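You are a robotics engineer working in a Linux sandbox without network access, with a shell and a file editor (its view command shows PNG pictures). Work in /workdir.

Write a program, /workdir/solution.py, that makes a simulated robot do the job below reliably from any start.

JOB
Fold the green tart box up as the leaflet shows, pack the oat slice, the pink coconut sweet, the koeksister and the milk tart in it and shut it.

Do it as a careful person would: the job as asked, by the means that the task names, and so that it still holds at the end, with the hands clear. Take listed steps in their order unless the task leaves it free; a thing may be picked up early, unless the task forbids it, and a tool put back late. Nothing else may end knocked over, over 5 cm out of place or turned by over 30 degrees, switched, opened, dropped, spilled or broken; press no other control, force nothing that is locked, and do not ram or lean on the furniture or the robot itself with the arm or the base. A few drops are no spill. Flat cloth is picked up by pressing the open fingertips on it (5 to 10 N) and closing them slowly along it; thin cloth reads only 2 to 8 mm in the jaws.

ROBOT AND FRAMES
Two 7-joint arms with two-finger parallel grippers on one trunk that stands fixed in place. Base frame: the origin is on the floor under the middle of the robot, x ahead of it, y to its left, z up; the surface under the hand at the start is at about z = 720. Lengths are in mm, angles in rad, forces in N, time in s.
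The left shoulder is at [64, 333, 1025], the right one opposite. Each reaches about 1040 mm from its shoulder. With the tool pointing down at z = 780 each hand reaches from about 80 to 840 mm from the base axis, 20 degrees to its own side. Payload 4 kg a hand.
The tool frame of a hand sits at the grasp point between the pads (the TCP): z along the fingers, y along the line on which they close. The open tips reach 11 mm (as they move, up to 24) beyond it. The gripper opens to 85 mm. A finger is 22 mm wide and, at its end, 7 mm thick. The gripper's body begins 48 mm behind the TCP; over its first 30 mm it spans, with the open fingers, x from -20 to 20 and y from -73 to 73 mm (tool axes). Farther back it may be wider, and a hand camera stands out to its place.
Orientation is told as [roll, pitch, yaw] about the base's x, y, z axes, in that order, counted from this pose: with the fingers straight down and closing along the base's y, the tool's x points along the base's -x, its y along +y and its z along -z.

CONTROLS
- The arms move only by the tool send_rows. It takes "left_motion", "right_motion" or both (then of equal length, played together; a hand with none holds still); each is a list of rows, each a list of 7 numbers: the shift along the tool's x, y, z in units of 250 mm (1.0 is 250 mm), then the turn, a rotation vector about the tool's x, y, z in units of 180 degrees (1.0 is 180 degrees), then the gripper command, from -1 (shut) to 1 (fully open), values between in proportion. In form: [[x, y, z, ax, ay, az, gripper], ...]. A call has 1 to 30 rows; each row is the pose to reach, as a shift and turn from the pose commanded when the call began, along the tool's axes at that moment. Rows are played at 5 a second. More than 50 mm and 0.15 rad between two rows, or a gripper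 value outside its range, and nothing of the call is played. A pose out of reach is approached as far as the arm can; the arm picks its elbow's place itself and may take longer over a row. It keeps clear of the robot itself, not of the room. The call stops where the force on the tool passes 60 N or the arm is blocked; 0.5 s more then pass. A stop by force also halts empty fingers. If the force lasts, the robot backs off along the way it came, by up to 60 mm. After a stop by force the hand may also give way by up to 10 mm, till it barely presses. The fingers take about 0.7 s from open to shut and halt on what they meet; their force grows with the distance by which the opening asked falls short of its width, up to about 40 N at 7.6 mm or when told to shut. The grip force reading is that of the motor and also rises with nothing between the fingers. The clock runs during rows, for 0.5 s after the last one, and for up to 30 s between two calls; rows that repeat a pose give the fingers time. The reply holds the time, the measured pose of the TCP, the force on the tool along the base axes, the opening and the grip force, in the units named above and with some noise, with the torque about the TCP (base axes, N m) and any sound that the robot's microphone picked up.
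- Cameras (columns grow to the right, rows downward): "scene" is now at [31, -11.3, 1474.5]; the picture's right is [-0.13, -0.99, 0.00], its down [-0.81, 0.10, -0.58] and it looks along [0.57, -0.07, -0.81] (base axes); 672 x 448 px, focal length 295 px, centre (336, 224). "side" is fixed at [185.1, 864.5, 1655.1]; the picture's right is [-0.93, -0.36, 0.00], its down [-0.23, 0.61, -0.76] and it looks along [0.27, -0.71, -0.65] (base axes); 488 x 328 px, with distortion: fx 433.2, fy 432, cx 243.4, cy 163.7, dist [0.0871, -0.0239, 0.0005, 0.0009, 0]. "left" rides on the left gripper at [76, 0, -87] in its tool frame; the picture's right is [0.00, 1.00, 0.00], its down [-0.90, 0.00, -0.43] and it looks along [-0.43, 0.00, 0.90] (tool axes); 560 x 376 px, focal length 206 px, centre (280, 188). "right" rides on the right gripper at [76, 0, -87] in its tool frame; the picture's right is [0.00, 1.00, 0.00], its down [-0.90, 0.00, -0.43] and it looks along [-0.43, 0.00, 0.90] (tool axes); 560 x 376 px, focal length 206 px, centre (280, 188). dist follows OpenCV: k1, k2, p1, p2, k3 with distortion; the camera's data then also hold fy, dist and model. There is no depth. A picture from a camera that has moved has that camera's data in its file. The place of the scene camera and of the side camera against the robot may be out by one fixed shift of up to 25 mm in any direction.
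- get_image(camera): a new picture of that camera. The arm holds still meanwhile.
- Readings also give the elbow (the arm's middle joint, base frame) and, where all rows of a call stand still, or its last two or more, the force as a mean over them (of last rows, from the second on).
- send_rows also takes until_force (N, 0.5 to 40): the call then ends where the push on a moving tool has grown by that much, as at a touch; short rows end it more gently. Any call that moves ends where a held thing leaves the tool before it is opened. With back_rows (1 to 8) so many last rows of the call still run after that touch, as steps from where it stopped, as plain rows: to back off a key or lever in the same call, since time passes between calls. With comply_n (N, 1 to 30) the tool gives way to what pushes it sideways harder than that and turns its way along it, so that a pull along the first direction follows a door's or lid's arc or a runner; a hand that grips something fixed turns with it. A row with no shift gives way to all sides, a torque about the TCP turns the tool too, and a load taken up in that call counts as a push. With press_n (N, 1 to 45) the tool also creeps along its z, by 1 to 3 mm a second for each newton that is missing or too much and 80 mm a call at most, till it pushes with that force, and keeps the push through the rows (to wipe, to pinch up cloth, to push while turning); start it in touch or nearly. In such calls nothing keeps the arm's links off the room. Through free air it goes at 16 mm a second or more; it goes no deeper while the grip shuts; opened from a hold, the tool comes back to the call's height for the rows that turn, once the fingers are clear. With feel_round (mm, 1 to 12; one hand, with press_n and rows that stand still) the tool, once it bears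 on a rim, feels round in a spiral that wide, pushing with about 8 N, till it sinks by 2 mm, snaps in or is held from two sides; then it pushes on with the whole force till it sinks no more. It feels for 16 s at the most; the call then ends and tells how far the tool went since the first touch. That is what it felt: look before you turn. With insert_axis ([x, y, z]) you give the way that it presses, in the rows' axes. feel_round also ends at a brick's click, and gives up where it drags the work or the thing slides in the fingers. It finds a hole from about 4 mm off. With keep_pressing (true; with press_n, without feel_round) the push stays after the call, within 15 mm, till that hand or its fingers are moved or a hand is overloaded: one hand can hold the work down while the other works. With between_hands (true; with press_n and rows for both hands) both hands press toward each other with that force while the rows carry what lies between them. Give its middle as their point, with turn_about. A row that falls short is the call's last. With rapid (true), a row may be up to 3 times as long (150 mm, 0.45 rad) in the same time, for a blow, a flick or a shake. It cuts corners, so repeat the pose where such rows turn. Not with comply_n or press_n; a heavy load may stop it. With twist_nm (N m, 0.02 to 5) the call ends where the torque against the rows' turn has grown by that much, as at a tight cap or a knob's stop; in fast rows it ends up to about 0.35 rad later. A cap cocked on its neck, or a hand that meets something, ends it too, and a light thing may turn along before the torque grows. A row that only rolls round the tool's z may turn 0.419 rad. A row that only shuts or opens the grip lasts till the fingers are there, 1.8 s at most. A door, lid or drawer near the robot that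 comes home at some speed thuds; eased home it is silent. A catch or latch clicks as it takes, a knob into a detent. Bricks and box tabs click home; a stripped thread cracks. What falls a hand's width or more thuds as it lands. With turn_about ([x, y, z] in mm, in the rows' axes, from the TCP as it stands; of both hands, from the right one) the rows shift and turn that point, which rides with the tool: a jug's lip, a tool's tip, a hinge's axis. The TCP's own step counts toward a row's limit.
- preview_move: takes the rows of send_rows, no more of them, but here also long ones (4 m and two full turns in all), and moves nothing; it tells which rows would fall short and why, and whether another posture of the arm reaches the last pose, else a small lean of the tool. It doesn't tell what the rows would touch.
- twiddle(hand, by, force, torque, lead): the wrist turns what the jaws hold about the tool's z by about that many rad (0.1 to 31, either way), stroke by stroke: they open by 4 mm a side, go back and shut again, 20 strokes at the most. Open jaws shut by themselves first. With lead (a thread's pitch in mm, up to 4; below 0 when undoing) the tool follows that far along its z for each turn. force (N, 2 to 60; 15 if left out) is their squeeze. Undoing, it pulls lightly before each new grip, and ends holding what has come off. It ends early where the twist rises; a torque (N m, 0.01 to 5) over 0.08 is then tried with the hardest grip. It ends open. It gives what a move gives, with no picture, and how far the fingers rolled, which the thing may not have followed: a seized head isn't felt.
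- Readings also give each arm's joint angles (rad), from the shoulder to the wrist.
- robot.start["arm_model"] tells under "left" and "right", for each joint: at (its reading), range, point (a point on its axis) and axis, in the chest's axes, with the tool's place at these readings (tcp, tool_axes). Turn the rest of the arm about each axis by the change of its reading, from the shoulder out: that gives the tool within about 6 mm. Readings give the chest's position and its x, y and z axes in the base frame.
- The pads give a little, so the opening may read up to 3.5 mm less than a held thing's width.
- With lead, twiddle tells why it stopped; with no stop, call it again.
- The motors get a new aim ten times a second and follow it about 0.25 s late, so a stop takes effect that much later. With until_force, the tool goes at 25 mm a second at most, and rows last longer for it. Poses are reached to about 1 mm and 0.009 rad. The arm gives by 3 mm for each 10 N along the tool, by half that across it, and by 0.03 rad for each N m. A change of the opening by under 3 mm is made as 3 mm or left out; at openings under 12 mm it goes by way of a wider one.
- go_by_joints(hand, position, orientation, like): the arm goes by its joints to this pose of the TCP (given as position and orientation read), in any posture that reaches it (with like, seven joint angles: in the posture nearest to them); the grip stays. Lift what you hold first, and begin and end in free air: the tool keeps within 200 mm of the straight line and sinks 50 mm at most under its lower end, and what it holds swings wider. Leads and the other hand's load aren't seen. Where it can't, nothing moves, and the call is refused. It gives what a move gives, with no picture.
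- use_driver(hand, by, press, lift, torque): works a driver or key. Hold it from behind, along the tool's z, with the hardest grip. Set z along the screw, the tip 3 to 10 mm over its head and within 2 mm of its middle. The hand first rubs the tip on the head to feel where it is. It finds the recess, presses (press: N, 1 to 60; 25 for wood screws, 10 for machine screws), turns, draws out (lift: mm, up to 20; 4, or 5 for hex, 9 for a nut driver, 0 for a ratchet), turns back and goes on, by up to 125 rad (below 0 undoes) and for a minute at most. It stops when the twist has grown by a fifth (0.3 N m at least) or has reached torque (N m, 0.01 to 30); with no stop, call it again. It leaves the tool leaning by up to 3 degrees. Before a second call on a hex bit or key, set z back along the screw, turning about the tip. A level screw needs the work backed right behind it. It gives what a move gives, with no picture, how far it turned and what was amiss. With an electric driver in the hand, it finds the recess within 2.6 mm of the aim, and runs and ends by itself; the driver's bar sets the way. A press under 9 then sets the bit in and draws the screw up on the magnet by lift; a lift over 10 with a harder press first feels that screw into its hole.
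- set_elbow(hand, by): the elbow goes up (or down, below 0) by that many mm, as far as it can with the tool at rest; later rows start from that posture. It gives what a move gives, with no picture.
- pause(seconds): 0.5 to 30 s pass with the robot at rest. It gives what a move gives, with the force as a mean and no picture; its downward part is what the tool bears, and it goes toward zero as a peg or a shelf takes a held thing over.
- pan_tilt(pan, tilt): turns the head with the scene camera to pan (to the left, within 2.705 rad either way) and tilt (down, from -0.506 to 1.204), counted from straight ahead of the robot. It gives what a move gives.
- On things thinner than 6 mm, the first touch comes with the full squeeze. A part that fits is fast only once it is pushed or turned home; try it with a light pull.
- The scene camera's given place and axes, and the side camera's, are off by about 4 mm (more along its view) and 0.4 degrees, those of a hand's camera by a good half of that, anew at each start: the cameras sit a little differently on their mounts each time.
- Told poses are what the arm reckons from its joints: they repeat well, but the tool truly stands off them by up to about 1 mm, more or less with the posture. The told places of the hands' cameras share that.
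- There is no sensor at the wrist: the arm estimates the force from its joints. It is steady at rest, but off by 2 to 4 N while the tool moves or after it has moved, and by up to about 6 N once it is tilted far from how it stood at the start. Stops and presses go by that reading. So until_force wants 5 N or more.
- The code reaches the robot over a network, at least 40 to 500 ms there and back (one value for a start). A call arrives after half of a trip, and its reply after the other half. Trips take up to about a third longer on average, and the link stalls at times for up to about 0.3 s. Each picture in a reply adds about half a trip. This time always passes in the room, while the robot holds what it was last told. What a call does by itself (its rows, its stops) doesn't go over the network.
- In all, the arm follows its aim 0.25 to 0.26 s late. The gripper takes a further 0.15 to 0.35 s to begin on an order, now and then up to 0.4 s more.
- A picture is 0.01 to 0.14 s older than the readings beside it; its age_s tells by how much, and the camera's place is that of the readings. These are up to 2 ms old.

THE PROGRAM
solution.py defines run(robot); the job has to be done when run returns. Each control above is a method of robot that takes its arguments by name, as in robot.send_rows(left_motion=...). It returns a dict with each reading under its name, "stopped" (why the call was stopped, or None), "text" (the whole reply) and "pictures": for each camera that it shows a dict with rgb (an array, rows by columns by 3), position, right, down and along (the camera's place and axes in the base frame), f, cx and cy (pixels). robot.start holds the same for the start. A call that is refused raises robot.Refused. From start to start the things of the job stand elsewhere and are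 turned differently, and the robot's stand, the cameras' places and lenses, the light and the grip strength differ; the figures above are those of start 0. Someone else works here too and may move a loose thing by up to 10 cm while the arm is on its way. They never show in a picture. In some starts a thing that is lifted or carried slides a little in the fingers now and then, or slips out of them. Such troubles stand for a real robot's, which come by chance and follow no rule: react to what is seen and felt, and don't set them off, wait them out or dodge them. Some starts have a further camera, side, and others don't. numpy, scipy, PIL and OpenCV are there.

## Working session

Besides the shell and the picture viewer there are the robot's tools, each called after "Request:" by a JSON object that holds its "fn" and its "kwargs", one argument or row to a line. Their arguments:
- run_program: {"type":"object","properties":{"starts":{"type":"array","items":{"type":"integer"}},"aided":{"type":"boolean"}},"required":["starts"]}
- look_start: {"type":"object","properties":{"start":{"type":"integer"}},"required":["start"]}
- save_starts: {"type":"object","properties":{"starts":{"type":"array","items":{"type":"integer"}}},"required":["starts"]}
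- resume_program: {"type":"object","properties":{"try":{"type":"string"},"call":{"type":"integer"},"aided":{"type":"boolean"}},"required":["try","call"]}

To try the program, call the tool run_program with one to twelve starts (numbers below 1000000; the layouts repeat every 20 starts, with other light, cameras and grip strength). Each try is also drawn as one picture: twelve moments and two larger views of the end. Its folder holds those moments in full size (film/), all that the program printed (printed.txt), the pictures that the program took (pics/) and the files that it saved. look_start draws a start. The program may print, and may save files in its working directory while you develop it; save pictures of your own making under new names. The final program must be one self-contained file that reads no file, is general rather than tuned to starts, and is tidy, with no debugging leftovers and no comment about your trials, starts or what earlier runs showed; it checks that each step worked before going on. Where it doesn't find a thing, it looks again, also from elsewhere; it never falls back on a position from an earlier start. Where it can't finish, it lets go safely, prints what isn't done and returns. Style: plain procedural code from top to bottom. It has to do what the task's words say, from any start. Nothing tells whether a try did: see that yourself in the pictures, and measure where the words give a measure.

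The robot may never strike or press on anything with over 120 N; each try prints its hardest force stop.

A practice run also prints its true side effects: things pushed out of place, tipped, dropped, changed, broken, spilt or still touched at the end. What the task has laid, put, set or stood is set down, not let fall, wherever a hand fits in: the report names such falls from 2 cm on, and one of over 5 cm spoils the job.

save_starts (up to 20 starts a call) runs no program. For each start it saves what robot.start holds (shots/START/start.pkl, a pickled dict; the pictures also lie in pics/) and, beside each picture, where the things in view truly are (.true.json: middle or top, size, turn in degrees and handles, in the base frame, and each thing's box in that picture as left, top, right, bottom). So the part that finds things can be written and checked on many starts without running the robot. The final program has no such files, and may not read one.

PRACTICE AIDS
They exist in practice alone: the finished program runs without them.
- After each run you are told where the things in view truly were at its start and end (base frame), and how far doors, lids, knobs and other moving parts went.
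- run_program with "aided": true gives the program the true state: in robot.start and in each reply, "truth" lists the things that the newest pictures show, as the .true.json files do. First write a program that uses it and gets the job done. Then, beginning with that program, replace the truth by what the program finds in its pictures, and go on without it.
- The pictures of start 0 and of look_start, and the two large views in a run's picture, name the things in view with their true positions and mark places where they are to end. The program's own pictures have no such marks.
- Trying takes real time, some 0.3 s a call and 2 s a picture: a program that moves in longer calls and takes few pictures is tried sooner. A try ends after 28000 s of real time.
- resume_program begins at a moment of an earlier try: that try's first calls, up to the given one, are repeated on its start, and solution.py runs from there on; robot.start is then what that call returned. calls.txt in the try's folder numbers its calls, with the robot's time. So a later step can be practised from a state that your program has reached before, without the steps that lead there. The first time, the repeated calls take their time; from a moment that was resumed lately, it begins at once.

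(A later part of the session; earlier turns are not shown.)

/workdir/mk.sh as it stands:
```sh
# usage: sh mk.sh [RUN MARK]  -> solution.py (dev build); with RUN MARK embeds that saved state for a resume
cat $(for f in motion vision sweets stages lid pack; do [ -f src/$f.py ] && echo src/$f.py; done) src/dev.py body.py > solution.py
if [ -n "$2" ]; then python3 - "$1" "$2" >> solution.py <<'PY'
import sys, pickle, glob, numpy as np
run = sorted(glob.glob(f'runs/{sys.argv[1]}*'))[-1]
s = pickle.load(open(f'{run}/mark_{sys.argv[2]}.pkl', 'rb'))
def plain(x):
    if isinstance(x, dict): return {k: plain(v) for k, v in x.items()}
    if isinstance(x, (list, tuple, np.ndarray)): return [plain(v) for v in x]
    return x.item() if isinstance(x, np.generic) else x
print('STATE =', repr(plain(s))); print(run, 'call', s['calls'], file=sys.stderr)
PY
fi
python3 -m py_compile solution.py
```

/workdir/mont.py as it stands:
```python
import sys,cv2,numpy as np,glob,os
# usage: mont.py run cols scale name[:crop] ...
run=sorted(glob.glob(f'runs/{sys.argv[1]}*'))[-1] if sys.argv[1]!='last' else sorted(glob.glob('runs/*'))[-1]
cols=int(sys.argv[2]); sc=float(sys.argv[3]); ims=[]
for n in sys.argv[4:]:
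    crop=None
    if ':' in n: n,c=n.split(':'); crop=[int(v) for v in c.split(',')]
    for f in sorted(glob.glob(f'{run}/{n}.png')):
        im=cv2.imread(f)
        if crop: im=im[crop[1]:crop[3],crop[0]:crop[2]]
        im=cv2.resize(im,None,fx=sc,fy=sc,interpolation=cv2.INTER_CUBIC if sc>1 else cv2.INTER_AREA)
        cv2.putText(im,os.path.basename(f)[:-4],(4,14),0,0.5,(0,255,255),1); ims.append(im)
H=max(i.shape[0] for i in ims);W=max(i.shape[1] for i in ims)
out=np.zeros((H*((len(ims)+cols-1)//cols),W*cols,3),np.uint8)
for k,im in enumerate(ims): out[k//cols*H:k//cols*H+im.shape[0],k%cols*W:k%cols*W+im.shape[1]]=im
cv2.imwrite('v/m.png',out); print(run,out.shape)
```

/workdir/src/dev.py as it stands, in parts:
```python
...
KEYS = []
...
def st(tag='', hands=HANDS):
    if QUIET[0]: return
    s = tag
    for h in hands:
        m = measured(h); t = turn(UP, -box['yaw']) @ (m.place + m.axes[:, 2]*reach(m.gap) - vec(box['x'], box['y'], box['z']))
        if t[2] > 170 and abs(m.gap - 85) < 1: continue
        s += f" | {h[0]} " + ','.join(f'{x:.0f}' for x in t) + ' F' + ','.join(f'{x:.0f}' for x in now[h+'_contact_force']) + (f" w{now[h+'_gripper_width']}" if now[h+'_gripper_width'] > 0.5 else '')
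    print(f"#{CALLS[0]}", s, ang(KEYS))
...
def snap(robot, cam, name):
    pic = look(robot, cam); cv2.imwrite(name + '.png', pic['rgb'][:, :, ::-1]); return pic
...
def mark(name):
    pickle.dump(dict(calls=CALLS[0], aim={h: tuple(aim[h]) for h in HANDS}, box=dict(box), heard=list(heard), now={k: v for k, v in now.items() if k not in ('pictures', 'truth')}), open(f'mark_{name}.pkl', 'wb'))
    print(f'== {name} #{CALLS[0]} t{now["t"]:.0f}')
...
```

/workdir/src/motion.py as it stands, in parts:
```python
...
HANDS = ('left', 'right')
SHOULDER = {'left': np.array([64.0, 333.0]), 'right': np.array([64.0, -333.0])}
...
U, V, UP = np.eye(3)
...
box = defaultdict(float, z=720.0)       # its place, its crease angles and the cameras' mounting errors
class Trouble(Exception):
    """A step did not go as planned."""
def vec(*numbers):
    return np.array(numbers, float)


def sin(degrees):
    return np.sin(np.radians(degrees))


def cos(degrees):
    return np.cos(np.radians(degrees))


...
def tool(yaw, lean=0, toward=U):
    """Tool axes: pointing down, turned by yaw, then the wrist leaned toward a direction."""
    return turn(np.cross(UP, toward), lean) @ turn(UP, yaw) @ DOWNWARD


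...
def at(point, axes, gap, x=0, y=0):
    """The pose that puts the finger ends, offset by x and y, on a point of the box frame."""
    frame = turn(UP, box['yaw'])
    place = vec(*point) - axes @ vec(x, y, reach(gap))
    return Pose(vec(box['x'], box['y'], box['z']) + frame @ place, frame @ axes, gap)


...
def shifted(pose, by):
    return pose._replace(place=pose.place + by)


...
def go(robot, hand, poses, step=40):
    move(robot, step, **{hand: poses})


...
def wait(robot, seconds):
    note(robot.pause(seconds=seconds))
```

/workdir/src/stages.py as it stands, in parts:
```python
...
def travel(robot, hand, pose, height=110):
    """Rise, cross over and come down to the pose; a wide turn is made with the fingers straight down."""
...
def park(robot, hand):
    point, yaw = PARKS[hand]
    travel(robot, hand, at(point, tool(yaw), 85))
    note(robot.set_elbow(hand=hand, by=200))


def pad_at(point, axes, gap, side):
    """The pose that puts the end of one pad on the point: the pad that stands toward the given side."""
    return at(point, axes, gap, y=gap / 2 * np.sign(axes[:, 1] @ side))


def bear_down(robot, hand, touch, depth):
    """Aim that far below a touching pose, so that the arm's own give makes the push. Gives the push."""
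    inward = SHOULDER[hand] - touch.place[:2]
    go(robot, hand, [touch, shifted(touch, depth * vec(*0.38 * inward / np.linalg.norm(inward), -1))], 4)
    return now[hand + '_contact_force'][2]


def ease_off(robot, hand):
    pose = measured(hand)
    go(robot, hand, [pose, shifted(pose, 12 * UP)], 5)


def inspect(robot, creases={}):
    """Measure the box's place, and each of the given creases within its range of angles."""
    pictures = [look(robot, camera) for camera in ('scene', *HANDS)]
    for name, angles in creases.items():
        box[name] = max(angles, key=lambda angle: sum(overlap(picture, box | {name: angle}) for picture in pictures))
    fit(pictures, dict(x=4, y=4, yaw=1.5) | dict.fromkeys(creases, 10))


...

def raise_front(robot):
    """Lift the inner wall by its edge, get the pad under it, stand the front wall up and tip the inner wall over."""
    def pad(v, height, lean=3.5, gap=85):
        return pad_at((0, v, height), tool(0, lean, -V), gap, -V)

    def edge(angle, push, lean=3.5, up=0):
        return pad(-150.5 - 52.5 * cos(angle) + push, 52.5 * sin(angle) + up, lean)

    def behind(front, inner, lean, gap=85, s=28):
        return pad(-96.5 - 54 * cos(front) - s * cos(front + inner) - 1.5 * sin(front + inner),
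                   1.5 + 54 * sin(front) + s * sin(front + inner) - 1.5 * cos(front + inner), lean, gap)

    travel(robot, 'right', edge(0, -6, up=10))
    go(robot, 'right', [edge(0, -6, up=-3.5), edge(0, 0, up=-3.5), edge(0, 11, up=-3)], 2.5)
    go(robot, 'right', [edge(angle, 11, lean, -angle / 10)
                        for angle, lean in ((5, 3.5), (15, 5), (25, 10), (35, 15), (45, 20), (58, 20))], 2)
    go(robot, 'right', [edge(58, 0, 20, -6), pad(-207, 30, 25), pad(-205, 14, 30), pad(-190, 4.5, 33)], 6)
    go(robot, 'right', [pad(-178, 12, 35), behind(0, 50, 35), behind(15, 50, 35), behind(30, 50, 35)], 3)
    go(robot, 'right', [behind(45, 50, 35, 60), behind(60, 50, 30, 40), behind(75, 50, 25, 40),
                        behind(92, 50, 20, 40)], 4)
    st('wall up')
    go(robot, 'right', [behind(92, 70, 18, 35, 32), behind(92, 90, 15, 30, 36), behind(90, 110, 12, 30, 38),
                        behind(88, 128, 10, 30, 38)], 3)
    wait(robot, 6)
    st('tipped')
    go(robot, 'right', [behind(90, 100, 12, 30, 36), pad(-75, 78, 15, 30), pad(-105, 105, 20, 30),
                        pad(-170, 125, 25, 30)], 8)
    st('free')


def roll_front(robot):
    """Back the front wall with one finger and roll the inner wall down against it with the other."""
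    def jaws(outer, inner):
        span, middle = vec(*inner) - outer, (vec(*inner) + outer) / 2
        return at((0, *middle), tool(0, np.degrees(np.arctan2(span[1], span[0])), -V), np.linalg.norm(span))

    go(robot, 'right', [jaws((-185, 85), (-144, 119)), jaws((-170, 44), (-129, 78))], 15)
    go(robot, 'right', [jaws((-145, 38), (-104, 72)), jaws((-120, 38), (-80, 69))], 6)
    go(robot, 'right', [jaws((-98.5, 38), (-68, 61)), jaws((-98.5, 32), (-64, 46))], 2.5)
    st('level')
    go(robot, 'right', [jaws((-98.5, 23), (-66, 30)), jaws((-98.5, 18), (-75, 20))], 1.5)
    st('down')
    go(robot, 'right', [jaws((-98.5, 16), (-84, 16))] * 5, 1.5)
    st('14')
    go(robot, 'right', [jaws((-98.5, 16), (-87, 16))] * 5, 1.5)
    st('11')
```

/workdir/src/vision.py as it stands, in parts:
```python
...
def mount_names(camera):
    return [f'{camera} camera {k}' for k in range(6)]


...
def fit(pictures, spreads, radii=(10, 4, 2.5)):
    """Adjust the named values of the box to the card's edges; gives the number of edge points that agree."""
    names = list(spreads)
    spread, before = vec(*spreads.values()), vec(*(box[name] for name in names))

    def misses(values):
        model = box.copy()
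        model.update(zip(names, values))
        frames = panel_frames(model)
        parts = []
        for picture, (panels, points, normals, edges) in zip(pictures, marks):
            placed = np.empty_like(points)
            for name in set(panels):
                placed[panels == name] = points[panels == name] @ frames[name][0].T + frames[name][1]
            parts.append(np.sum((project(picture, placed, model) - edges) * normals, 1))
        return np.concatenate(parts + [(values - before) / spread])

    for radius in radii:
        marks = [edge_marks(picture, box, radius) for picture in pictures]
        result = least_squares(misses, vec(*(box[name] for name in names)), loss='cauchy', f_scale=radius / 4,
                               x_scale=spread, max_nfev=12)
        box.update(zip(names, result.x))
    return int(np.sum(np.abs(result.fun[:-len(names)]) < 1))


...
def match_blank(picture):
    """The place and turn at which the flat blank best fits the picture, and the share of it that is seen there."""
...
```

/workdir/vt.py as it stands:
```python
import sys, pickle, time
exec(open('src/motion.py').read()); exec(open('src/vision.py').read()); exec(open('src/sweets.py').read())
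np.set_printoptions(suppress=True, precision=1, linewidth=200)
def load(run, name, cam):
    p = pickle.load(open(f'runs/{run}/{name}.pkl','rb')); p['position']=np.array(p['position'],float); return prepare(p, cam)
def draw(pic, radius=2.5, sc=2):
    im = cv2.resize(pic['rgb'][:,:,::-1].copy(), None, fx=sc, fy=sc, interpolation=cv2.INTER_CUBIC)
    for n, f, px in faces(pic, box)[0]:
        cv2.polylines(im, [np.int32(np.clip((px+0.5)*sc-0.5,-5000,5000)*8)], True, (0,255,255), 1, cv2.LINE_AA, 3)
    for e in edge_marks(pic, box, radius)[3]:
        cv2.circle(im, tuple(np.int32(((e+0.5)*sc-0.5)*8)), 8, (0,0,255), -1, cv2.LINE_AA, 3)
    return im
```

```bash
cd /workdir; python3 - <<'EOF'
s=open('src/vision.py').read()
s=s.replace("""        return np.concatenate(parts + [(values - before) / spread])
""","""        return np.r_[radius / 3 * np.arctan(np.concatenate(parts) / (radius / 3)), (values - before) / spread]
""")
s=s.replace("""        result = least_squares(misses, vec(*(box[name] for name in names)), loss='cauchy', f_scale=radius / 4,
                               x_scale=spread, max_nfev=12)
""","""        result = least_squares(misses, vec(*(box[name] for name in names)), x_scale=spread, max_nfev=12)
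""")
s=s.replace("np.abs(result.fun[:-len(names)]) < 1)","np.abs(result.fun[:-len(names)]) < 0.7)")
open('src/vision.py','w').write(s)
s=open('src/stages.py').read()
a=s.index("def raise_front"); b=s.index("def roll_front")
s=s[:a]+'''def front_pad(v, height, lean=3.5, gap=85):
    return pad_at((0, v, height), tool(0, lean, -V), gap, -V)


def lift_inner_wall(robot):
    """Lift the inner wall by its edge, so that it stays clear of the table."""
    def edge(angle, push, lean=3.5, up=0):
        return front_pad(-150.5 - 52.5 * cos(angle) + push, 52.5 * sin(angle) + up, lean)

    travel(robot, 'right', edge(0, -6, up=10))
    go(robot, 'right', [edge(0, -6, up=-3.5), edge(0, 0, up=-3.5), edge(0, 11, up=-3)], 2.5)
    go(robot, 'right', [edge(angle, 11, lean, -angle / 10)
                        for angle, lean in ((5, 3.5), (15, 5), (25, 10), (35, 15), (45, 20), (58, 20))], 2)
    go(robot, 'right', [edge(58, 0, 20, -6), front_pad(-207, 30, 25)], 6)


def hold_back_ears(robot):
    """Press both back ears onto the floor: that holds the box down and pulls its sides upright."""
    def fingers(v, height):
        return at((0, v, height), tool(270, 8, V), 85)

    travel(robot, 'left', fingers(97, 66))
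    go(robot, 'left', [fingers(97, 47), fingers(76, 43)], 3)
    st('dragged')
    if bear_down(robot, 'left', fingers(76, 43), 13) < 10:
        raise Trouble('the back ears are not under the fingers')


def raise_front(robot):
    """Get the pad under the inner wall, stand the front wall up and tip the inner wall over."""
    def behind(front, inner, lean, gap=85, s=28):
        return front_pad(-96.5 - 54 * cos(front) - s * cos(front + inner) - 1.5 * sin(front + inner),
                         1.5 + 54 * sin(front) + s * sin(front + inner) - 1.5 * cos(front + inner), lean, gap)

    go(robot, 'right', [front_pad(-205, 14, 30), front_pad(-190, 4.5, 33)], 6)
    go(robot, 'right', [front_pad(-178, 12, 35), behind(0, 50, 35), behind(15, 50, 35), behind(30, 50, 35)], 3)
    st('30')
    go(robot, 'right', [behind(45, 50, 35, 60), behind(60, 50, 30, 40), behind(75, 50, 25, 40),
                        behind(92, 50, 20, 40)], 4)
    st('wall up')
    go(robot, 'right', [behind(92, 70, 18, 40, 32), behind(92, 90, 15, 40, 36)], 3)
    st('90')
    go(robot, 'right', [behind(90, 110, 12, 40, 38), behind(88, 128, 10, 40, 38)], 3)
    wait(robot, 6)
    st('tipped')
    go(robot, 'right', [behind(90, 100, 12, 40, 36), front_pad(-75, 78, 15, 40), front_pad(-105, 105, 20, 40),
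                        front_pad(-170, 125, 25, 40)], 8)
    st('free')


'''+s[b:]
open('src/stages.py','w').write(s)
EOF
cat > body.py <<'EOF'
def body(robot):
    KEYS[:] = 'fw wt iw ls rs lbe rbe'.split()
    lift_inner_wall(robot); st('lifted'); ease_off(robot, 'left'); mark('lifted')
    hold_back_ears(robot); st('held'); snap(robot, 'scene', 's1'); snap(robot, 'right', 's2')
    raise_front(robot); snap(robot, 'left', 's3'); mark('raised')
    roll_front(robot); snap(robot, 'left', 's4'); mark('rolled')
EOF
sh mk.sh 052_start1 ears
cat >> vt.py <<'EOF'
import glob, os
ABBR = {'near side': 'ls', 'far side': 'rs', 'near front ear': 'lfe', 'near back ear': 'lbe', 'far front ear': 'rfe', 'far back ear': 'rbe', 'front': 'fw', 'ridge': 'wt', 'inner': 'iw', 'back': 'bw', 'lid': 'l', 'near wing': 'llw', 'far wing': 'rlw', 'flap': 'lf'}
def pics_of(run):
    out=[]
    for f in sorted(glob.glob(f'runs/{run}/p[0-9]*.pkl')):
        n=os.path.basename(f)[:-4]; p=load(run,n,n.split('_')[1]); p['n']=int(n[1:4]); out.append(p)
    return out
def groups(pics):
    g=[]
    for p in pics:
        if g and p['n']==g[-1][-1]['n']+1: g[-1].append(p)
        else: g.append([p])
    return g
def tstate(ps):
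    t={}
    for p in ps:
        for o in p['truth'] or []:
            if o['name']=='green tart box': t.update(x=o['centre'][0],y=o['centre'][1],yaw=o['yaw'])
            elif 'now' in o and 'tart box' in o['name']:
                k=''.join(w[0] for w in o['name'].split()[3:]); t[[n for n in ABBR if ABBR[n]==k][0]]=o['now']
    return t
EOF
cat > t4.py <<'EOF'
exec(open('vt.py').read())
for run in sys.argv[1:]:
  pics=pics_of(run)
  for sp,sr in ((1.5,.15),(.6,.05),(.3,.025)):
    box.clear(); box['z']=720.
    score,x,y,yaw=match_blank(pics[0]); box.update(x=x,y=y,yaw=yaw)
    place=dict(x=30,y=30,yaw=5); fit(pics[1:7],place,(30,16,8))
    mounts = {name: spread for hand in HANDS for name, spread in zip(mount_names(hand), [sp] * 3 + [sr] * 3)}
    n=fit(pics[1:7],place|mounts,(8,4,2.5)); m=fit(pics[:1], dict(zip(mount_names('scene'), [12] * 3 + [0.1] * 3)), (14, 6, 2.5))
    out=f"{run} {sp} n{n},{m} {box['x']-600:.1f},{box['y']+29:.1f},{box['yaw']:.2f} |"
    for g in groups(pics[7:]):
        t=tstate(g); box.update({k:v for k,v in t.items() if k in ABBR})
        fit(g,dict(x=4,y=4,yaw=1.5)); out+=f" {box['x']-t['x']:.1f},{box['y']-t['y']:.1f},{box['yaw']:.1f}"
    print(out)
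  print({c: [round(float(box[k]), 2) for k in mount_names(c)] for c in ('scene', *HANDS)})
EOF
python3 t4.py 052_start1 052_start6
```

```text
052_start1 1.5 n1098,98 0.4,0.1,0.43 | -0.7,-2.5,0.4 -0.8,-2.4,-0.0 -1.0,-0.9,-0.0 -0.5,-0.8,-0.1 -0.9,-0.8,-0.3 -0.9,-0.9,-0.3 -1.5,-0.8,-0.1 -1.2,-0.8,-0.2
052_start1 0.6 n1059,97 0.4,0.0,0.23 | -1.0,-2.3,0.1 -1.1,-2.2,-0.3 -0.1,-0.7,-0.2 0.4,-0.6,-0.3 -0.9,-0.7,-0.3 -0.8,-0.7,-0.3 -1.3,-0.1,-0.4 -1.0,-0.2,-0.5
052_start1 0.3 n932,97 -0.1,-0.2,0.13 | -1.4,-1.9,0.1 -1.3,-1.8,-0.4 0.7,-1.0,-0.4 1.3,-1.0,-0.6 -1.7,-0.4,-0.6 -1.8,-0.6,-0.5 -1.0,0.2,-0.5 -0.7,0.2,-0.6
{'scene': [18.94, 9.72, -2.97, -0.02, -0.03, 0.03], 'left': [-0.35, 0.74, 1.17, 0.01, 0.03, 0.0], 'right': [-1.78, 1.15, -2.12, 0.02, 0.07, 0.07]}
052_start6 1.5 n1132,89 0.2,0.4,-0.37 | 0.7,-0.2,-0.4 0.7,0.4,-0.7 0.0,0.7,-0.6 -0.2,1.9,-0.8 -0.5,1.1,-0.8 0.0,1.3,-0.8 2.1,1.3,-0.9 1.9,1.5,-1.0
052_start6 0.6 n1136,88 0.2,0.5,-0.23 | 0.7,-0.1,-0.2 0.7,0.4,-0.5 -0.1,0.5,-0.5 -0.3,1.7,-0.6 -0.3,0.8,-0.7 0.2,1.0,-0.8 1.8,1.2,-0.8 1.7,1.3,-0.8
052_start6 0.3 n1021,88 0.3,0.6,-0.18 | 0.3,-0.2,-0.1 0.3,0.3,-0.4 -0.0,0.6,-0.4 -0.2,1.9,-0.5 0.1,0.9,-0.7 0.6,1.1,-0.7 1.7,1.5,-0.8 1.4,1.6,-0.7
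{'scene': [-28.12, -8.25, -0.46, -0.03, 0.03, -0.07], 'left': [-0.02, 1.42, 2.05, 0.05, 0.05, 0.01], 'right': [-1.89, -0.78, 1.6, -0.02, 0.1, -0.05]}runs/052_start1 call 120
```

Request:
{"fn": "resume_program", "kwargs": {
  "try": "052_start1",
  "call": 120,
  "aided": true
}}

```text
start 1: the program ran to its end; ended at 370 s after 28 calls; force stops 0; side effects: tart box front is still touched; tart box inner is still touched; tart box right back ear is still touched; tart box left back ear is still touched; picture: runs/053_start1/film.png
truly, at the start (base frame, mm): green tart box middle [600.0, -29.0, 721.0], turned 0.0 degrees; oat slice middle [566.0, -347.0, 739.0], turned -105.0 degrees; green tart box inside top [600.0, -27.0, 723.0], turned 0.0 degrees; pink coconut sweet middle [501.0, -335.0, 740.0], turned -93.0 degrees; koeksister middle [629.0, -359.0, 740.0], turned -96.0 degrees; milk tart middle [697.0, -372.0, 740.0], turned -100.0 degrees; green tart box left side middle [483.0, -29.0, 721.0], turned to 0.0 degrees (shut 90.0, open 0.0); green tart box left back ear middle [483.0, 93.0, 721.0], turned to 0.0 degrees (shut 90.0, open 0.0); green tart box left front ear middle [483.0, -151.0, 721.0], turned to -0.0 degrees (shut 90.0, open 0.0); cake board middle [601.0, -354.0, 725.0], turned -100.0 degrees; green tart box left lid wing middle [493.0, 214.0, 721.0], turned to 0.0 degrees (shut 90.0, open 0.0); green tart box back wall middle [600.0, 94.0, 721.0], turned to -0.0 degrees (shut 90.0, open 0.0); green tart box front wall middle [600.0, -151.0, 721.0], turned to -0.0 degrees (shut 90.0, open 0.0); green tart box wall top middle [600.0, -180.0, 721.0], turned to -0.0 degrees (shut 90.0, open 0.0); green tart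 box lid middle [600.0, 211.0, 721.0], turned to 0.0 degrees (shut 90.0, open 0.0); green tart box inner wall middle [600.0, -208.0, 721.0], turned to 0.0 degrees (shut 90.0, open 0.0)
truly, at the end (base frame, mm): green tart box middle [601.0, -29.0, 721.0], turned 0.0 degrees; oat slice middle [566.0, -347.0, 739.0], turned -105.0 degrees; green tart box inside top [601.0, -27.0, 723.0], turned 0.0 degrees; pink coconut sweet middle [501.0, -335.0, 740.0], turned -93.0 degrees; koeksister middle [629.0, -359.0, 740.0], turned -96.0 degrees; milk tart middle [697.0, -372.0, 740.0], turned -100.0 degrees; green tart box wall top middle [600.0, -123.0, 772.0], turned to 96.2 degrees (shut 90.0, open 0.0); green tart box inner wall middle [600.0, -110.0, 748.0], turned to 63.5 degrees (shut 90.0, open 0.0); green tart box front wall middle [600.0, -126.0, 747.0], turned to 88.8 degrees (shut 90.0, open 0.0); green tart box left front ear middle [539.0, -122.0, 746.0], turned to 89.6 degrees (shut 90.0, open 0.0); green tart box right front ear middle [662.0, -122.0, 746.0], turned to 89.6 degrees (shut 90.0, open 0.0); green tart box left back ear middle [537.0, 54.0, 746.0], turned to 113.4 degrees (shut 90.0, open 0.0); green tart box back wall middle [602.0, 94.0, 722.0], turned to 0.0 degrees (shut 90.0, open 0.0); green tart box right back ear middle [665.0, 54.0, 746.0], turned to 109.8 degrees (shut 90.0, open 0.0); green tart box left side middle [510.0, -28.0, 747.0], turned to 91.5 degrees (shut 90.0, open 0.0); green tart box right side middle [692.0, -29.0, 747.0], turned to 91.5 degrees (shut 90.0, open 0.0)
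truly, parts that move: green tart box left side turns from 90 (shut) to 0 (open) degrees: 0 at the start, 0 to 139 on the way, 91.5 at the end; green tart box left back ear turns from 90 (shut) to 0 (open) degrees: 0 at the start, -9.1 to 150.5 on the way, 113.4 at the end; green tart box left front ear turns from 90 (shut) to 0 (open) degrees: -0 at the start, -9.1 to 150.9 on the way, 89.6 at the end; green tart box left lid wing turns from 90 (shut) to 0 (open) degrees: 0 at the start, 0 to 0 on the way, 0 at the end; green tart box back wall turns from 90 (shut) to 0 (open) degrees: -0 at the start, -0 to 1.5 on the way, 0 at the end; green tart box front wall turns from 90 (shut) to 0 (open) degrees: -0 at the start, -0 to 90.5 on the way, 88.8 at the end; green tart box wall top turns from 90 (shut) to 0 (open) degrees: -0 at the start, -0 to 97.4 on the way, 96.2 at the end; green tart box lid turns from 90 (shut) to 0 (open) degrees: 0 at the start, 0 to 0 on the way, -0 at the end
#126 lifted | l 2,36,7 F-2,3,33 | r 1,-168,48 F1,1,1 w85.2 fw=1 iw=16 lbe=86 ls=83 rbe=85 rs=81 wt=6
== lifted #127 t315
#130 dragged | l 1,77,45 F1,1,5 w86.4 | r 0,-168,48 F1,1,1 w85.2 fw=1 iw=16 lbe=112 ls=91 rbe=109 rs=87 wt=6
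#131 held | l -1,77,41 F1,-2,15 w87.2 | r 0,-168,48 F1,1,1 w85.2 fw=0 iw=16 lbe=113 ls=92 rbe=109 rs=92 wt=6
#135 30 | l -0,78,41 F1,-1,16 w87.6 | r 0,-116,81 F0,-2,-0 w85.2 fw=28 iw=28 lbe=114 ls=92 rbe=110 rs=91 wt=14
#136 wall up | l -2,77,40 F1,-1,14 w87.2 | r -0,-58,81 F1,-5,2 w41.6 fw=90 iw=29 lbe=113 ls=92 rbe=109 rs=92 wt=16
#137 90 | l -2,77,40 F1,-1,14 w87.2 | r 0,-41,64 F2,-2,5 w41.2 fw=90 iw=35 lbe=113 ls=92 rbe=110 rs=92 wt=55
#139 tipped | l -2,77,40 F1,-1,14 w87.2 | r -0,-47,41 F2,-0,5 w43.6 fw=90 iw=43 lbe=113 ls=92 rbe=110 rs=92 wt=69
#140 free | l -2,77,40 F1,-1,13 w87.2 | r -1,-152,134 F0,-0,-1 w40.8 fw=51 iw=22 lbe=113 ls=92 rbe=110 rs=92 wt=39
== raised #141 t354
#144 level | l -2,77,40 F1,-1,13 w87.2 | r -0,-80,42 F-1,-1,6 w37.2 fw=88 iw=37 lbe=113 ls=92 rbe=110 rs=92 wt=69
#145 down | l -2,77,40 F1,-1,14 w87.2 | r 1,-84,23 F0,1,8 w24.4 fw=89 iw=54 lbe=113 ls=92 rbe=110 rs=92 wt=97
#146 14 | l -2,77,40 F2,-2,14 w87.2 | r 1,-86,22 F2,4,9 w20.4 fw=89 iw=63 lbe=113 ls=92 rbe=110 rs=92 wt=97
#147 11 | l -2,77,40 F1,-1,14 w87.2 | r 1,-86,22 F2,5,10 w20.0 fw=89 iw=63 lbe=113 ls=92 rbe=110 rs=92 wt=96
== rolled #148 t370
```

```bash
cd /workdir; cat > body.py <<'EOF'
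def body(robot):
    KEYS[:] = 'fw wt iw ls rs'.split()
    def J(h, g): return at((0, -98.5 + max(g, 10)/2, h), tool(0), g)
    for h, g in ((22, 14), (25, 10), (26, 6), (26, 0), (22, 0)):
        go(robot, 'right', [J(h, g)]*5, 1.5); st(f'{h} {g}')
    snap(robot, 'left', 's4'); mark('squeezed')
    go(robot, 'right', [J(22, 30)]*4 + [J(90, 30)], 15); st('off')
    snap(robot, 'right', 's5')
EOF
sh mk.sh 053_start1 rolled
```

```text
runs/053_start1 call 148
```

Request:
{"fn": "resume_program", "kwargs": {
  "try": "053_start1",
  "call": 148,
  "aided": true
}}

```text
start 1: the program ran to its end; ended at 383 s after 8 calls; force stops 0; side effects: tart box right back ear is still touched; tart box left back ear is still touched; picture: runs/054_start1/film.png
truly, at the start (base frame, mm): green tart box middle [600.0, -29.0, 721.0], turned 0.0 degrees; oat slice middle [566.0, -347.0, 739.0], turned -105.0 degrees; green tart box inside top [600.0, -27.0, 723.0], turned 0.0 degrees; pink coconut sweet middle [501.0, -335.0, 740.0], turned -93.0 degrees; koeksister middle [629.0, -359.0, 740.0], turned -96.0 degrees; milk tart middle [697.0, -372.0, 740.0], turned -100.0 degrees; green tart box left side middle [483.0, -29.0, 721.0], turned to 0.0 degrees (shut 90.0, open 0.0); green tart box left back ear middle [483.0, 93.0, 721.0], turned to 0.0 degrees (shut 90.0, open 0.0); green tart box left front ear middle [483.0, -151.0, 721.0], turned to -0.0 degrees (shut 90.0, open 0.0); cake board middle [601.0, -354.0, 725.0], turned -100.0 degrees; green tart box left lid wing middle [493.0, 214.0, 721.0], turned to 0.0 degrees (shut 90.0, open 0.0); green tart box back wall middle [600.0, 94.0, 721.0], turned to -0.0 degrees (shut 90.0, open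 0.0); green tart box front wall middle [600.0, -151.0, 721.0], turned to -0.0 degrees (shut 90.0, open 0.0); green tart box wall top middle [600.0, -180.0, 721.0], turned to -0.0 degrees (shut 90.0, open 0.0); green tart box lid middle [600.0, 211.0, 721.0], turned to 0.0 degrees (shut 90.0, open 0.0); green tart box inner wall middle [600.0, -208.0, 721.0], turned to 0.0 degrees (shut 90.0, open 0.0)
truly, at the end (base frame, mm): green tart box middle [601.0, -31.0, 721.0], turned 0.0 degrees; oat slice middle [566.0, -347.0, 739.0], turned -105.0 degrees; green tart box inside top [601.0, -29.0, 723.0], turned 0.0 degrees; pink coconut sweet middle [501.0, -335.0, 740.0], turned -93.0 degrees; koeksister middle [629.0, -359.0, 740.0], turned -96.0 degrees; milk tart middle [697.0, -372.0, 740.0], turned -100.0 degrees; green tart box wall top middle [600.0, -126.0, 774.0], turned to 71.6 degrees (shut 90.0, open 0.0); green tart box back wall middle [601.0, 92.0, 721.0], turned to 0.0 degrees (shut 90.0, open 0.0); green tart box left back ear middle [537.0, 53.0, 746.0], turned to 111.0 degrees (shut 90.0, open 0.0); green tart box inner wall middle [600.0, -99.0, 767.0], turned to 39.2 degrees (shut 90.0, open 0.0); green tart box right back ear middle [664.0, 54.0, 746.0], turned to 107.4 degrees (shut 90.0, open 0.0); green tart box front wall middle [600.0, -128.0, 747.0], turned to 87.5 degrees (shut 90.0, open 0.0); green tart box right front ear middle [662.0, -124.0, 746.0], turned to 89.6 degrees (shut 90.0, open 0.0); green tart box left side middle [510.0, -30.0, 747.0], turned to 91.8 degrees (shut 90.0, open 0.0); green tart box right side middle [691.0, -31.0, 747.0], turned to 91.8 degrees (shut 90.0, open 0.0); green tart box lid middle [602.0,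 209.0, 722.0], turned to -0.0 degrees (shut 90.0, open 0.0)
truly, parts that move: green tart box left side turns from 90 (shut) to 0 (open) degrees: 0 at the start, 0 to 92 on the way, 91.8 at the end; green tart box left back ear turns from 90 (shut) to 0 (open) degrees: 0 at the start, 0 to 113.7 on the way, 111 at the end; green tart box left front ear turns from 90 (shut) to 0 (open) degrees: -0 at the start, -0 to 90 on the way, 89.6 at the end; green tart box left lid wing turns from 90 (shut) to 0 (open) degrees: 0 at the start, 0 to 0 on the way, 0 at the end; green tart box back wall turns from 90 (shut) to 0 (open) degrees: -0 at the start, -0 to 1.5 on the way, 0 at the end; green tart box front wall turns from 90 (shut) to 0 (open) degrees: -0 at the start, -0 to 90.5 on the way, 87.5 at the end; green tart box wall top turns from 90 (shut) to 0 (open) degrees: -0 at the start, -0 to 97.4 on the way, 71.6 at the end; green tart box lid turns from 90 (shut) to 0 (open) degrees: 0 at the start, 0 to 0 on the way, -0 at the end
#149 22 14 | l -2,77,40 F1,-2,14 w87.2 | r -0,-87,23 F1,4,1 w20.0 fw=89 iw=64 ls=92 rs=92 wt=96
#150 25 10 | l -1,77,40 F1,-2,14 w87.2 | r -1,-89,24 F1,6,-1 w20.0 fw=89 iw=66 ls=92 rs=92 wt=95
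#151 26 6 | l -2,77,40 F1,-2,14 w87.2 | r -1,-89,25 F1,5,-1 w19.6 fw=89 iw=67 ls=92 rs=92 wt=94
#152 26 0 | l -1,77,40 F1,-2,14 w87.2 | r -1,-89,25 F1,5,-1 w19.6 fw=89 iw=68 ls=92 rs=92 wt=93
#153 22 0 | l -1,77,39 F2,-2,13 w87.2 | r -1,-90,23 F-0,3,1 w19.6 fw=89 iw=68 ls=92 rs=92 wt=93
== squeezed #154 t380
#155 off | l -1,77,38 F2,-1,12 w87.2 | r 0,-83,91 F0,-1,1 w30.4 fw=88 iw=39 ls=92 rs=92 wt=72
```

```bash
cd /workdir; ls runs/053_start1/film; python3 - <<'EOF'
import cv2,glob
f=sorted(glob.glob('runs/053_start1/film/*.png')); print(cv2.imread(f[0]).shape)
EOF
python3 mont.py 053 3 1.0 'film/0[3-8]*'
```

```text
00_0s.png
01_21s.png
02_46s.png
03_68s.png
04_96s.png
05_126s.png
06_160s.png
07_191s.png
08_231s.png
09_273s.png
10_325s.png
11_370s.png
(400, 640, 3)
runs/053_start1 (800, 1920, 3)
```

View /workdir/v/m.png

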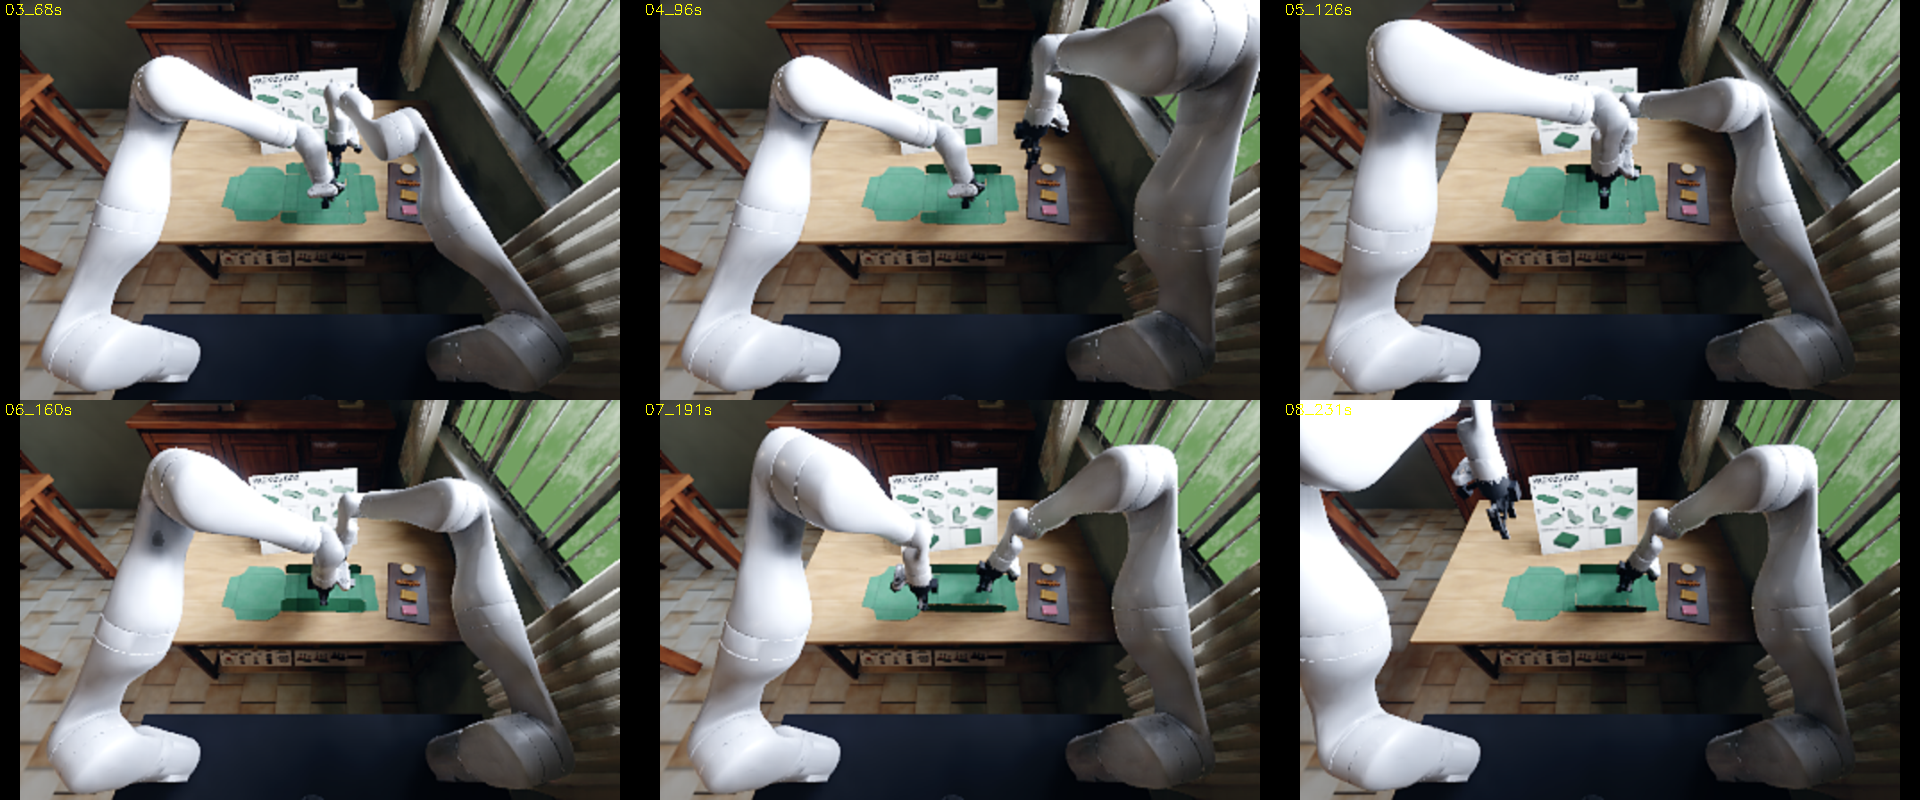

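```bash
cd /workdir
python3 - <<'EOF'
s=open('src/stages.py').read()
a=s.index("    st('wall up')"); b=s.index("def roll_front")
s=s[:a]+'''    wait(robot, 6)
    st('wall up')
    go(robot, 'right', [behind(70, 35, 25, 40), front_pad(-150, 70, 25, 40), front_pad(-175, 115, 25, 40)], 12)


def tip_inner_wall(robot):
    """Press on the inner wall's free edge, so that it buckles inward at its own crease."""
    def fingers(distance, bearing, lean):
        return at((0, -96.5 - distance * cos(bearing), 1.5 + distance * sin(bearing)), tool(90, lean, -V), 0)

    chain = np.cumsum([box[name] for name in ('front', 'ridge', 'inner')])
    out, up = vec(51, 7, 48.5) @ cos(chain), vec(51, 7, 48.5) @ sin(chain)
    distance, bearing = np.hypot(out, up), np.degrees(np.arctan2(up, out))
    travel(robot, 'right', fingers(distance + 14, bearing, 20))
    go(robot, 'right', [fingers(distance, bearing, 20), fingers(distance - 12, bearing + 5, 17)], 2.5)
    st('pressed')
    go(robot, 'right', [fingers(76, 86, 8)], 2.5)
    st('half')
    go(robot, 'right', [fingers(DIST, 98, 0)], 2.5)
    wait(robot, 6)
    st('tipped')
    go(robot, 'right', [fingers(90, 84, 8), fingers(120, 80, 8)], 8)


'''+s[b:]
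s=s.replace("fingers(76, 43), 13) < 10","fingers(76, 43), 19) < 10").replace("    st('dragged')\n","").replace("    st('30')\n","")
open('src/stages.py','w').write(s)
EOF
cat > body.py <<'EOF'
DIST = 62
def body(robot):
    KEYS[:] = 'fw wt iw ls rs'.split()
    hold_back_ears(robot); st('held')
    raise_front(robot); park(robot, 'right')
    box.update({'near side': 92, 'far side': 92, 'near back ear': 112, 'far back ear': 110, 'ridge': 6, 'inner': 18})
    inspect(robot, {'front': range(0, 90, 8), 'inner': range(0, 80, 10)}); mark('raised')
    tip_inner_wall(robot); park(robot, 'right')
    inspect(robot, {'inner': range(0, 100, 10), 'front': range(0, 90, 8)}); st('tipped'); mark('tipped')
    travel(robot, 'right', at((0, -165, 110), tool(0, 20, -V), 53))
    roll_front(robot); mark('rolled')
    def J(h, g): return at((0, -98.5 + max(g, 10)/2, h), tool(0), g)
    for h, g in ((12, 11), (9, 11), (9, 8), (14, 8)):
        go(robot, 'right', [J(h, g)]*5, 1.5); st(f'{h} {g}')
    go(robot, 'right', [J(16, 30)]*4 + [J(90, 30)], 15); st('off')
EOF
sh mk.sh 053_start1 lifted
```

```text
runs/053_start1 call 127
```

Request:
{"fn": "resume_program", "kwargs": {
  "try": "053_start1",
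  "call": 127,
  "aided": true
}}

```text
start 1: the program ran to its end; ended at 410 s after 40 calls; force stops 0; side effects: tart box right back ear is still touched; tart box left back ear is still touched; picture: runs/055_start1/film.png
truly, at the start (base frame, mm): green tart box middle [600.0, -29.0, 721.0], turned 0.0 degrees; oat slice middle [566.0, -347.0, 739.0], turned -105.0 degrees; green tart box inside top [600.0, -27.0, 723.0], turned 0.0 degrees; pink coconut sweet middle [501.0, -335.0, 740.0], turned -93.0 degrees; koeksister middle [629.0, -359.0, 740.0], turned -96.0 degrees; milk tart middle [697.0, -372.0, 740.0], turned -100.0 degrees; green tart box left side middle [483.0, -29.0, 721.0], turned to 0.0 degrees (shut 90.0, open 0.0); green tart box left back ear middle [483.0, 93.0, 721.0], turned to 0.0 degrees (shut 90.0, open 0.0); green tart box left front ear middle [483.0, -151.0, 721.0], turned to -0.0 degrees (shut 90.0, open 0.0); cake board middle [601.0, -354.0, 725.0], turned -100.0 degrees; green tart box left lid wing middle [493.0, 214.0, 721.0], turned to 0.0 degrees (shut 90.0, open 0.0); green tart box back wall middle [600.0, 94.0, 721.0], turned to -0.0 degrees (shut 90.0, open 0.0); green tart box front wall middle [600.0, -151.0, 721.0], turned to -0.0 degrees (shut 90.0, open 0.0); green tart box wall top middle [600.0, -180.0, 721.0], turned to -0.0 degrees (shut 90.0, open 0.0); green tart box lid middle [600.0, 211.0, 721.0], turned to 0.0 degrees (shut 90.0, open 0.0); green tart box inner wall middle [600.0, -208.0, 721.0], turned to 0.0 degrees (shut 90.0, open 0.0)
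truly, at the end (base frame, mm): green tart box middle [600.0, -29.0, 721.0], turned -1.0 degrees; oat slice middle [566.0, -347.0, 739.0], turned -105.0 degrees; green tart box inside top [600.0, -27.0, 723.0], turned -1.0 degrees; pink coconut sweet middle [501.0, -335.0, 740.0], turned -93.0 degrees; koeksister middle [629.0, -359.0, 740.0], turned -96.0 degrees; milk tart middle [697.0, -372.0, 740.0], turned -100.0 degrees; green tart box inner wall middle [599.0, -135.0, 778.0], turned to 77.6 degrees (shut 90.0, open 0.0); green tart box back wall middle [601.0, 93.0, 721.0], turned to 0.0 degrees (shut 90.0, open 0.0); green tart box left back ear middle [536.0, 53.0, 746.0], turned to 114.0 degrees (shut 90.0, open 0.0); green tart box right back ear middle [665.0, 54.0, 746.0], turned to 109.8 degrees (shut 90.0, open 0.0); green tart box wall top middle [599.0, -157.0, 765.0], turned to 28.0 degrees (shut 90.0, open 0.0); green tart box front wall middle [599.0, -141.0, 742.0], turned to 52.2 degrees (shut 90.0, open 0.0); green tart box right front ear middle [661.0, -123.0, 746.0], turned to 89.6 degrees (shut 90.0, open 0.0); green tart box left front ear middle [538.0, -122.0, 746.0], turned to 89.6 degrees (shut 90.0, open 0.0); green tart box left side middle [509.0, -28.0, 747.0], turned to 92.0 degrees (shut 90.0, open 0.0); green tart box right side middle [691.0, -30.0, 747.0], turned to 92.0 degrees (shut 90.0, open 0.0)
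truly, parts that move: green tart box left side turns from 90 (shut) to 0 (open) degrees: 0 at the start, 0 to 92 on the way, 92 at the end; green tart box left back ear turns from 90 (shut) to 0 (open) degrees: 0 at the start, 0 to 115 on the way, 114 at the end; green tart box left front ear turns from 90 (shut) to 0 (open) degrees: -0 at the start, -0 to 90.2 on the way, 89.6 at the end; green tart box left lid wing turns from 90 (shut) to 0 (open) degrees: 0 at the start, 0 to 0 on the way, 0 at the end; green tart box back wall turns from 90 (shut) to 0 (open) degrees: -0 at the start, -0 to 0.5 on the way, 0 at the end; green tart box front wall turns from 90 (shut) to 0 (open) degrees: -0 at the start, -0 to 90.6 on the way, 52.2 at the end; green tart box wall top turns from 90 (shut) to 0 (open) degrees: -0 at the start, -0 to 28 on the way, 28 at the end; green tart box lid turns from 90 (shut) to 0 (open) degrees: 0 at the start, 0 to 0 on the way, -0 at the end
#131 held | l -1,77,39 F2,-1,21 w87.2 | r 0,-168,48 F1,1,1 w85.2 fw=-0 iw=16 ls=92 rs=92 wt=6
#135 wall up | l -2,78,37 F2,-1,19 w87.2 | r 0,-57,82 F1,-3,2 w41.2 fw=90 iw=30 ls=92 rs=92 wt=16
#141 seen 599.3,-29.4,-0.3 (600,-29,-1) fw 53(nan) iw 16(17)
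== raised #141 t352
#144 pressed | l -2,76,37 F2,-1,19 w87.2 | r 0,-132,92 F-2,-2,8 fw=43 iw=34 ls=92 rs=92 wt=15
#145 half | l -2,76,37 F2,-1,19 w87.2 | r 1,-101,80 F-1,0,5 fw=42 iw=70 ls=92 rs=92 wt=19
#147 tipped | l -2,76,37 F2,-1,19 w87.2 | r 1,-87,65 F0,0,2 fw=44 iw=94 ls=92 rs=92 wt=16
#153 seen 599.3,-29.4,-0.2 (600,-29,-1) iw 64(54) fw 47(48)
#153 tipped | l -2,76,37 F2,-1,19 w87.2 fw=48 iw=54 ls=92 rs=92
== tipped #153 t377
#158 level | l -2,76,37 F2,-1,18 w87.2 | r -0,-81,41 F-1,0,4 w36.8 fw=90 iw=95 ls=92 rs=92
  ! #159 stopped in row 13 (right hand): the held thing left the tool
#160 down | l -2,76,37 F2,-2,21 w87.2 | r 0,-86,21 F-1,2,5 w23.6 fw=90 iw=136 ls=92 rs=92
#161 14 | l -2,76,37 F1,-2,21 w87.2 | r 1,-88,19 F-1,3,6 w18.4 fw=91 iw=134 ls=92 rs=92
#162 11 | l -2,76,37 F1,-2,21 w87.2 | r 0,-89,18 F-1,4,4 w16.4 fw=91 iw=132 ls=92 rs=92
== rolled #162 t399
#163 12 11 | l -2,76,37 F2,-2,20 w87.2 | r 0,-90,17 F-3,2,10 w14.4 fw=91 iw=128 ls=92 rs=92
#164 9 11 | l -2,76,37 F2,-2,20 w87.2 | r 1,-91,15 F-3,0,11 w13.2 fw=91 iw=126 ls=92 rs=92
#165 9 8 | l -2,76,37 F2,-2,20 w87.2 | r 1,-92,14 F-3,-0,10 w11.2 fw=91 iw=124 ls=92 rs=92
#166 14 8 | l -2,76,37 F1,-2,21 w87.2 | r 1,-92,13 F0,1,1 w10.4 fw=91 iw=122 ls=92 rs=92
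#167 off | l -2,76,36 F2,-2,20 w87.2 | r 0,-84,90 F0,-1,0 w30.0 fw=52 iw=78 ls=92 rs=92
```

```bash
cd /workdir; cat > body.py <<'EOF'
def body(robot):
    KEYS[:] = 'fw wt iw ls rs'.split()
    def J(u, h, g, lean=0): return at((u, -98.5 + max(g, 10)/2, h), tool(0, lean, -U), g)
    go(robot, 'right', [J(0, 16, 14), J(-35, 16, 14, 12)], 4); st('slid')
    go(robot, 'right', [J(-35, 16, 8, 12)]*5); st('8')
    ease_off(robot, 'left'); st('left off')
    touch = at((45, -92, 58), tool(270, 15, V), 0)
    travel(robot, 'left', shifted(touch, 10*UP), 90); st('over'); mark('over')
    for d in (6, 12, 18, 24, 30):
        inward = SHOULDER['left'] - touch.place[:2]
        go(robot, 'left', [shifted(touch, d * vec(*0.38 * inward / np.linalg.norm(inward), -1))], 3); st(f'{d}')
    go(robot, 'right', [J(-35, 16, 20, 12)]*4); st('opened')
    ease_off(robot, 'left'); st('off'); snap(robot, 'left', 's1')
EOF
sh mk.sh 055_start1 rolled
```

```text
runs/055_start1 call 162
```

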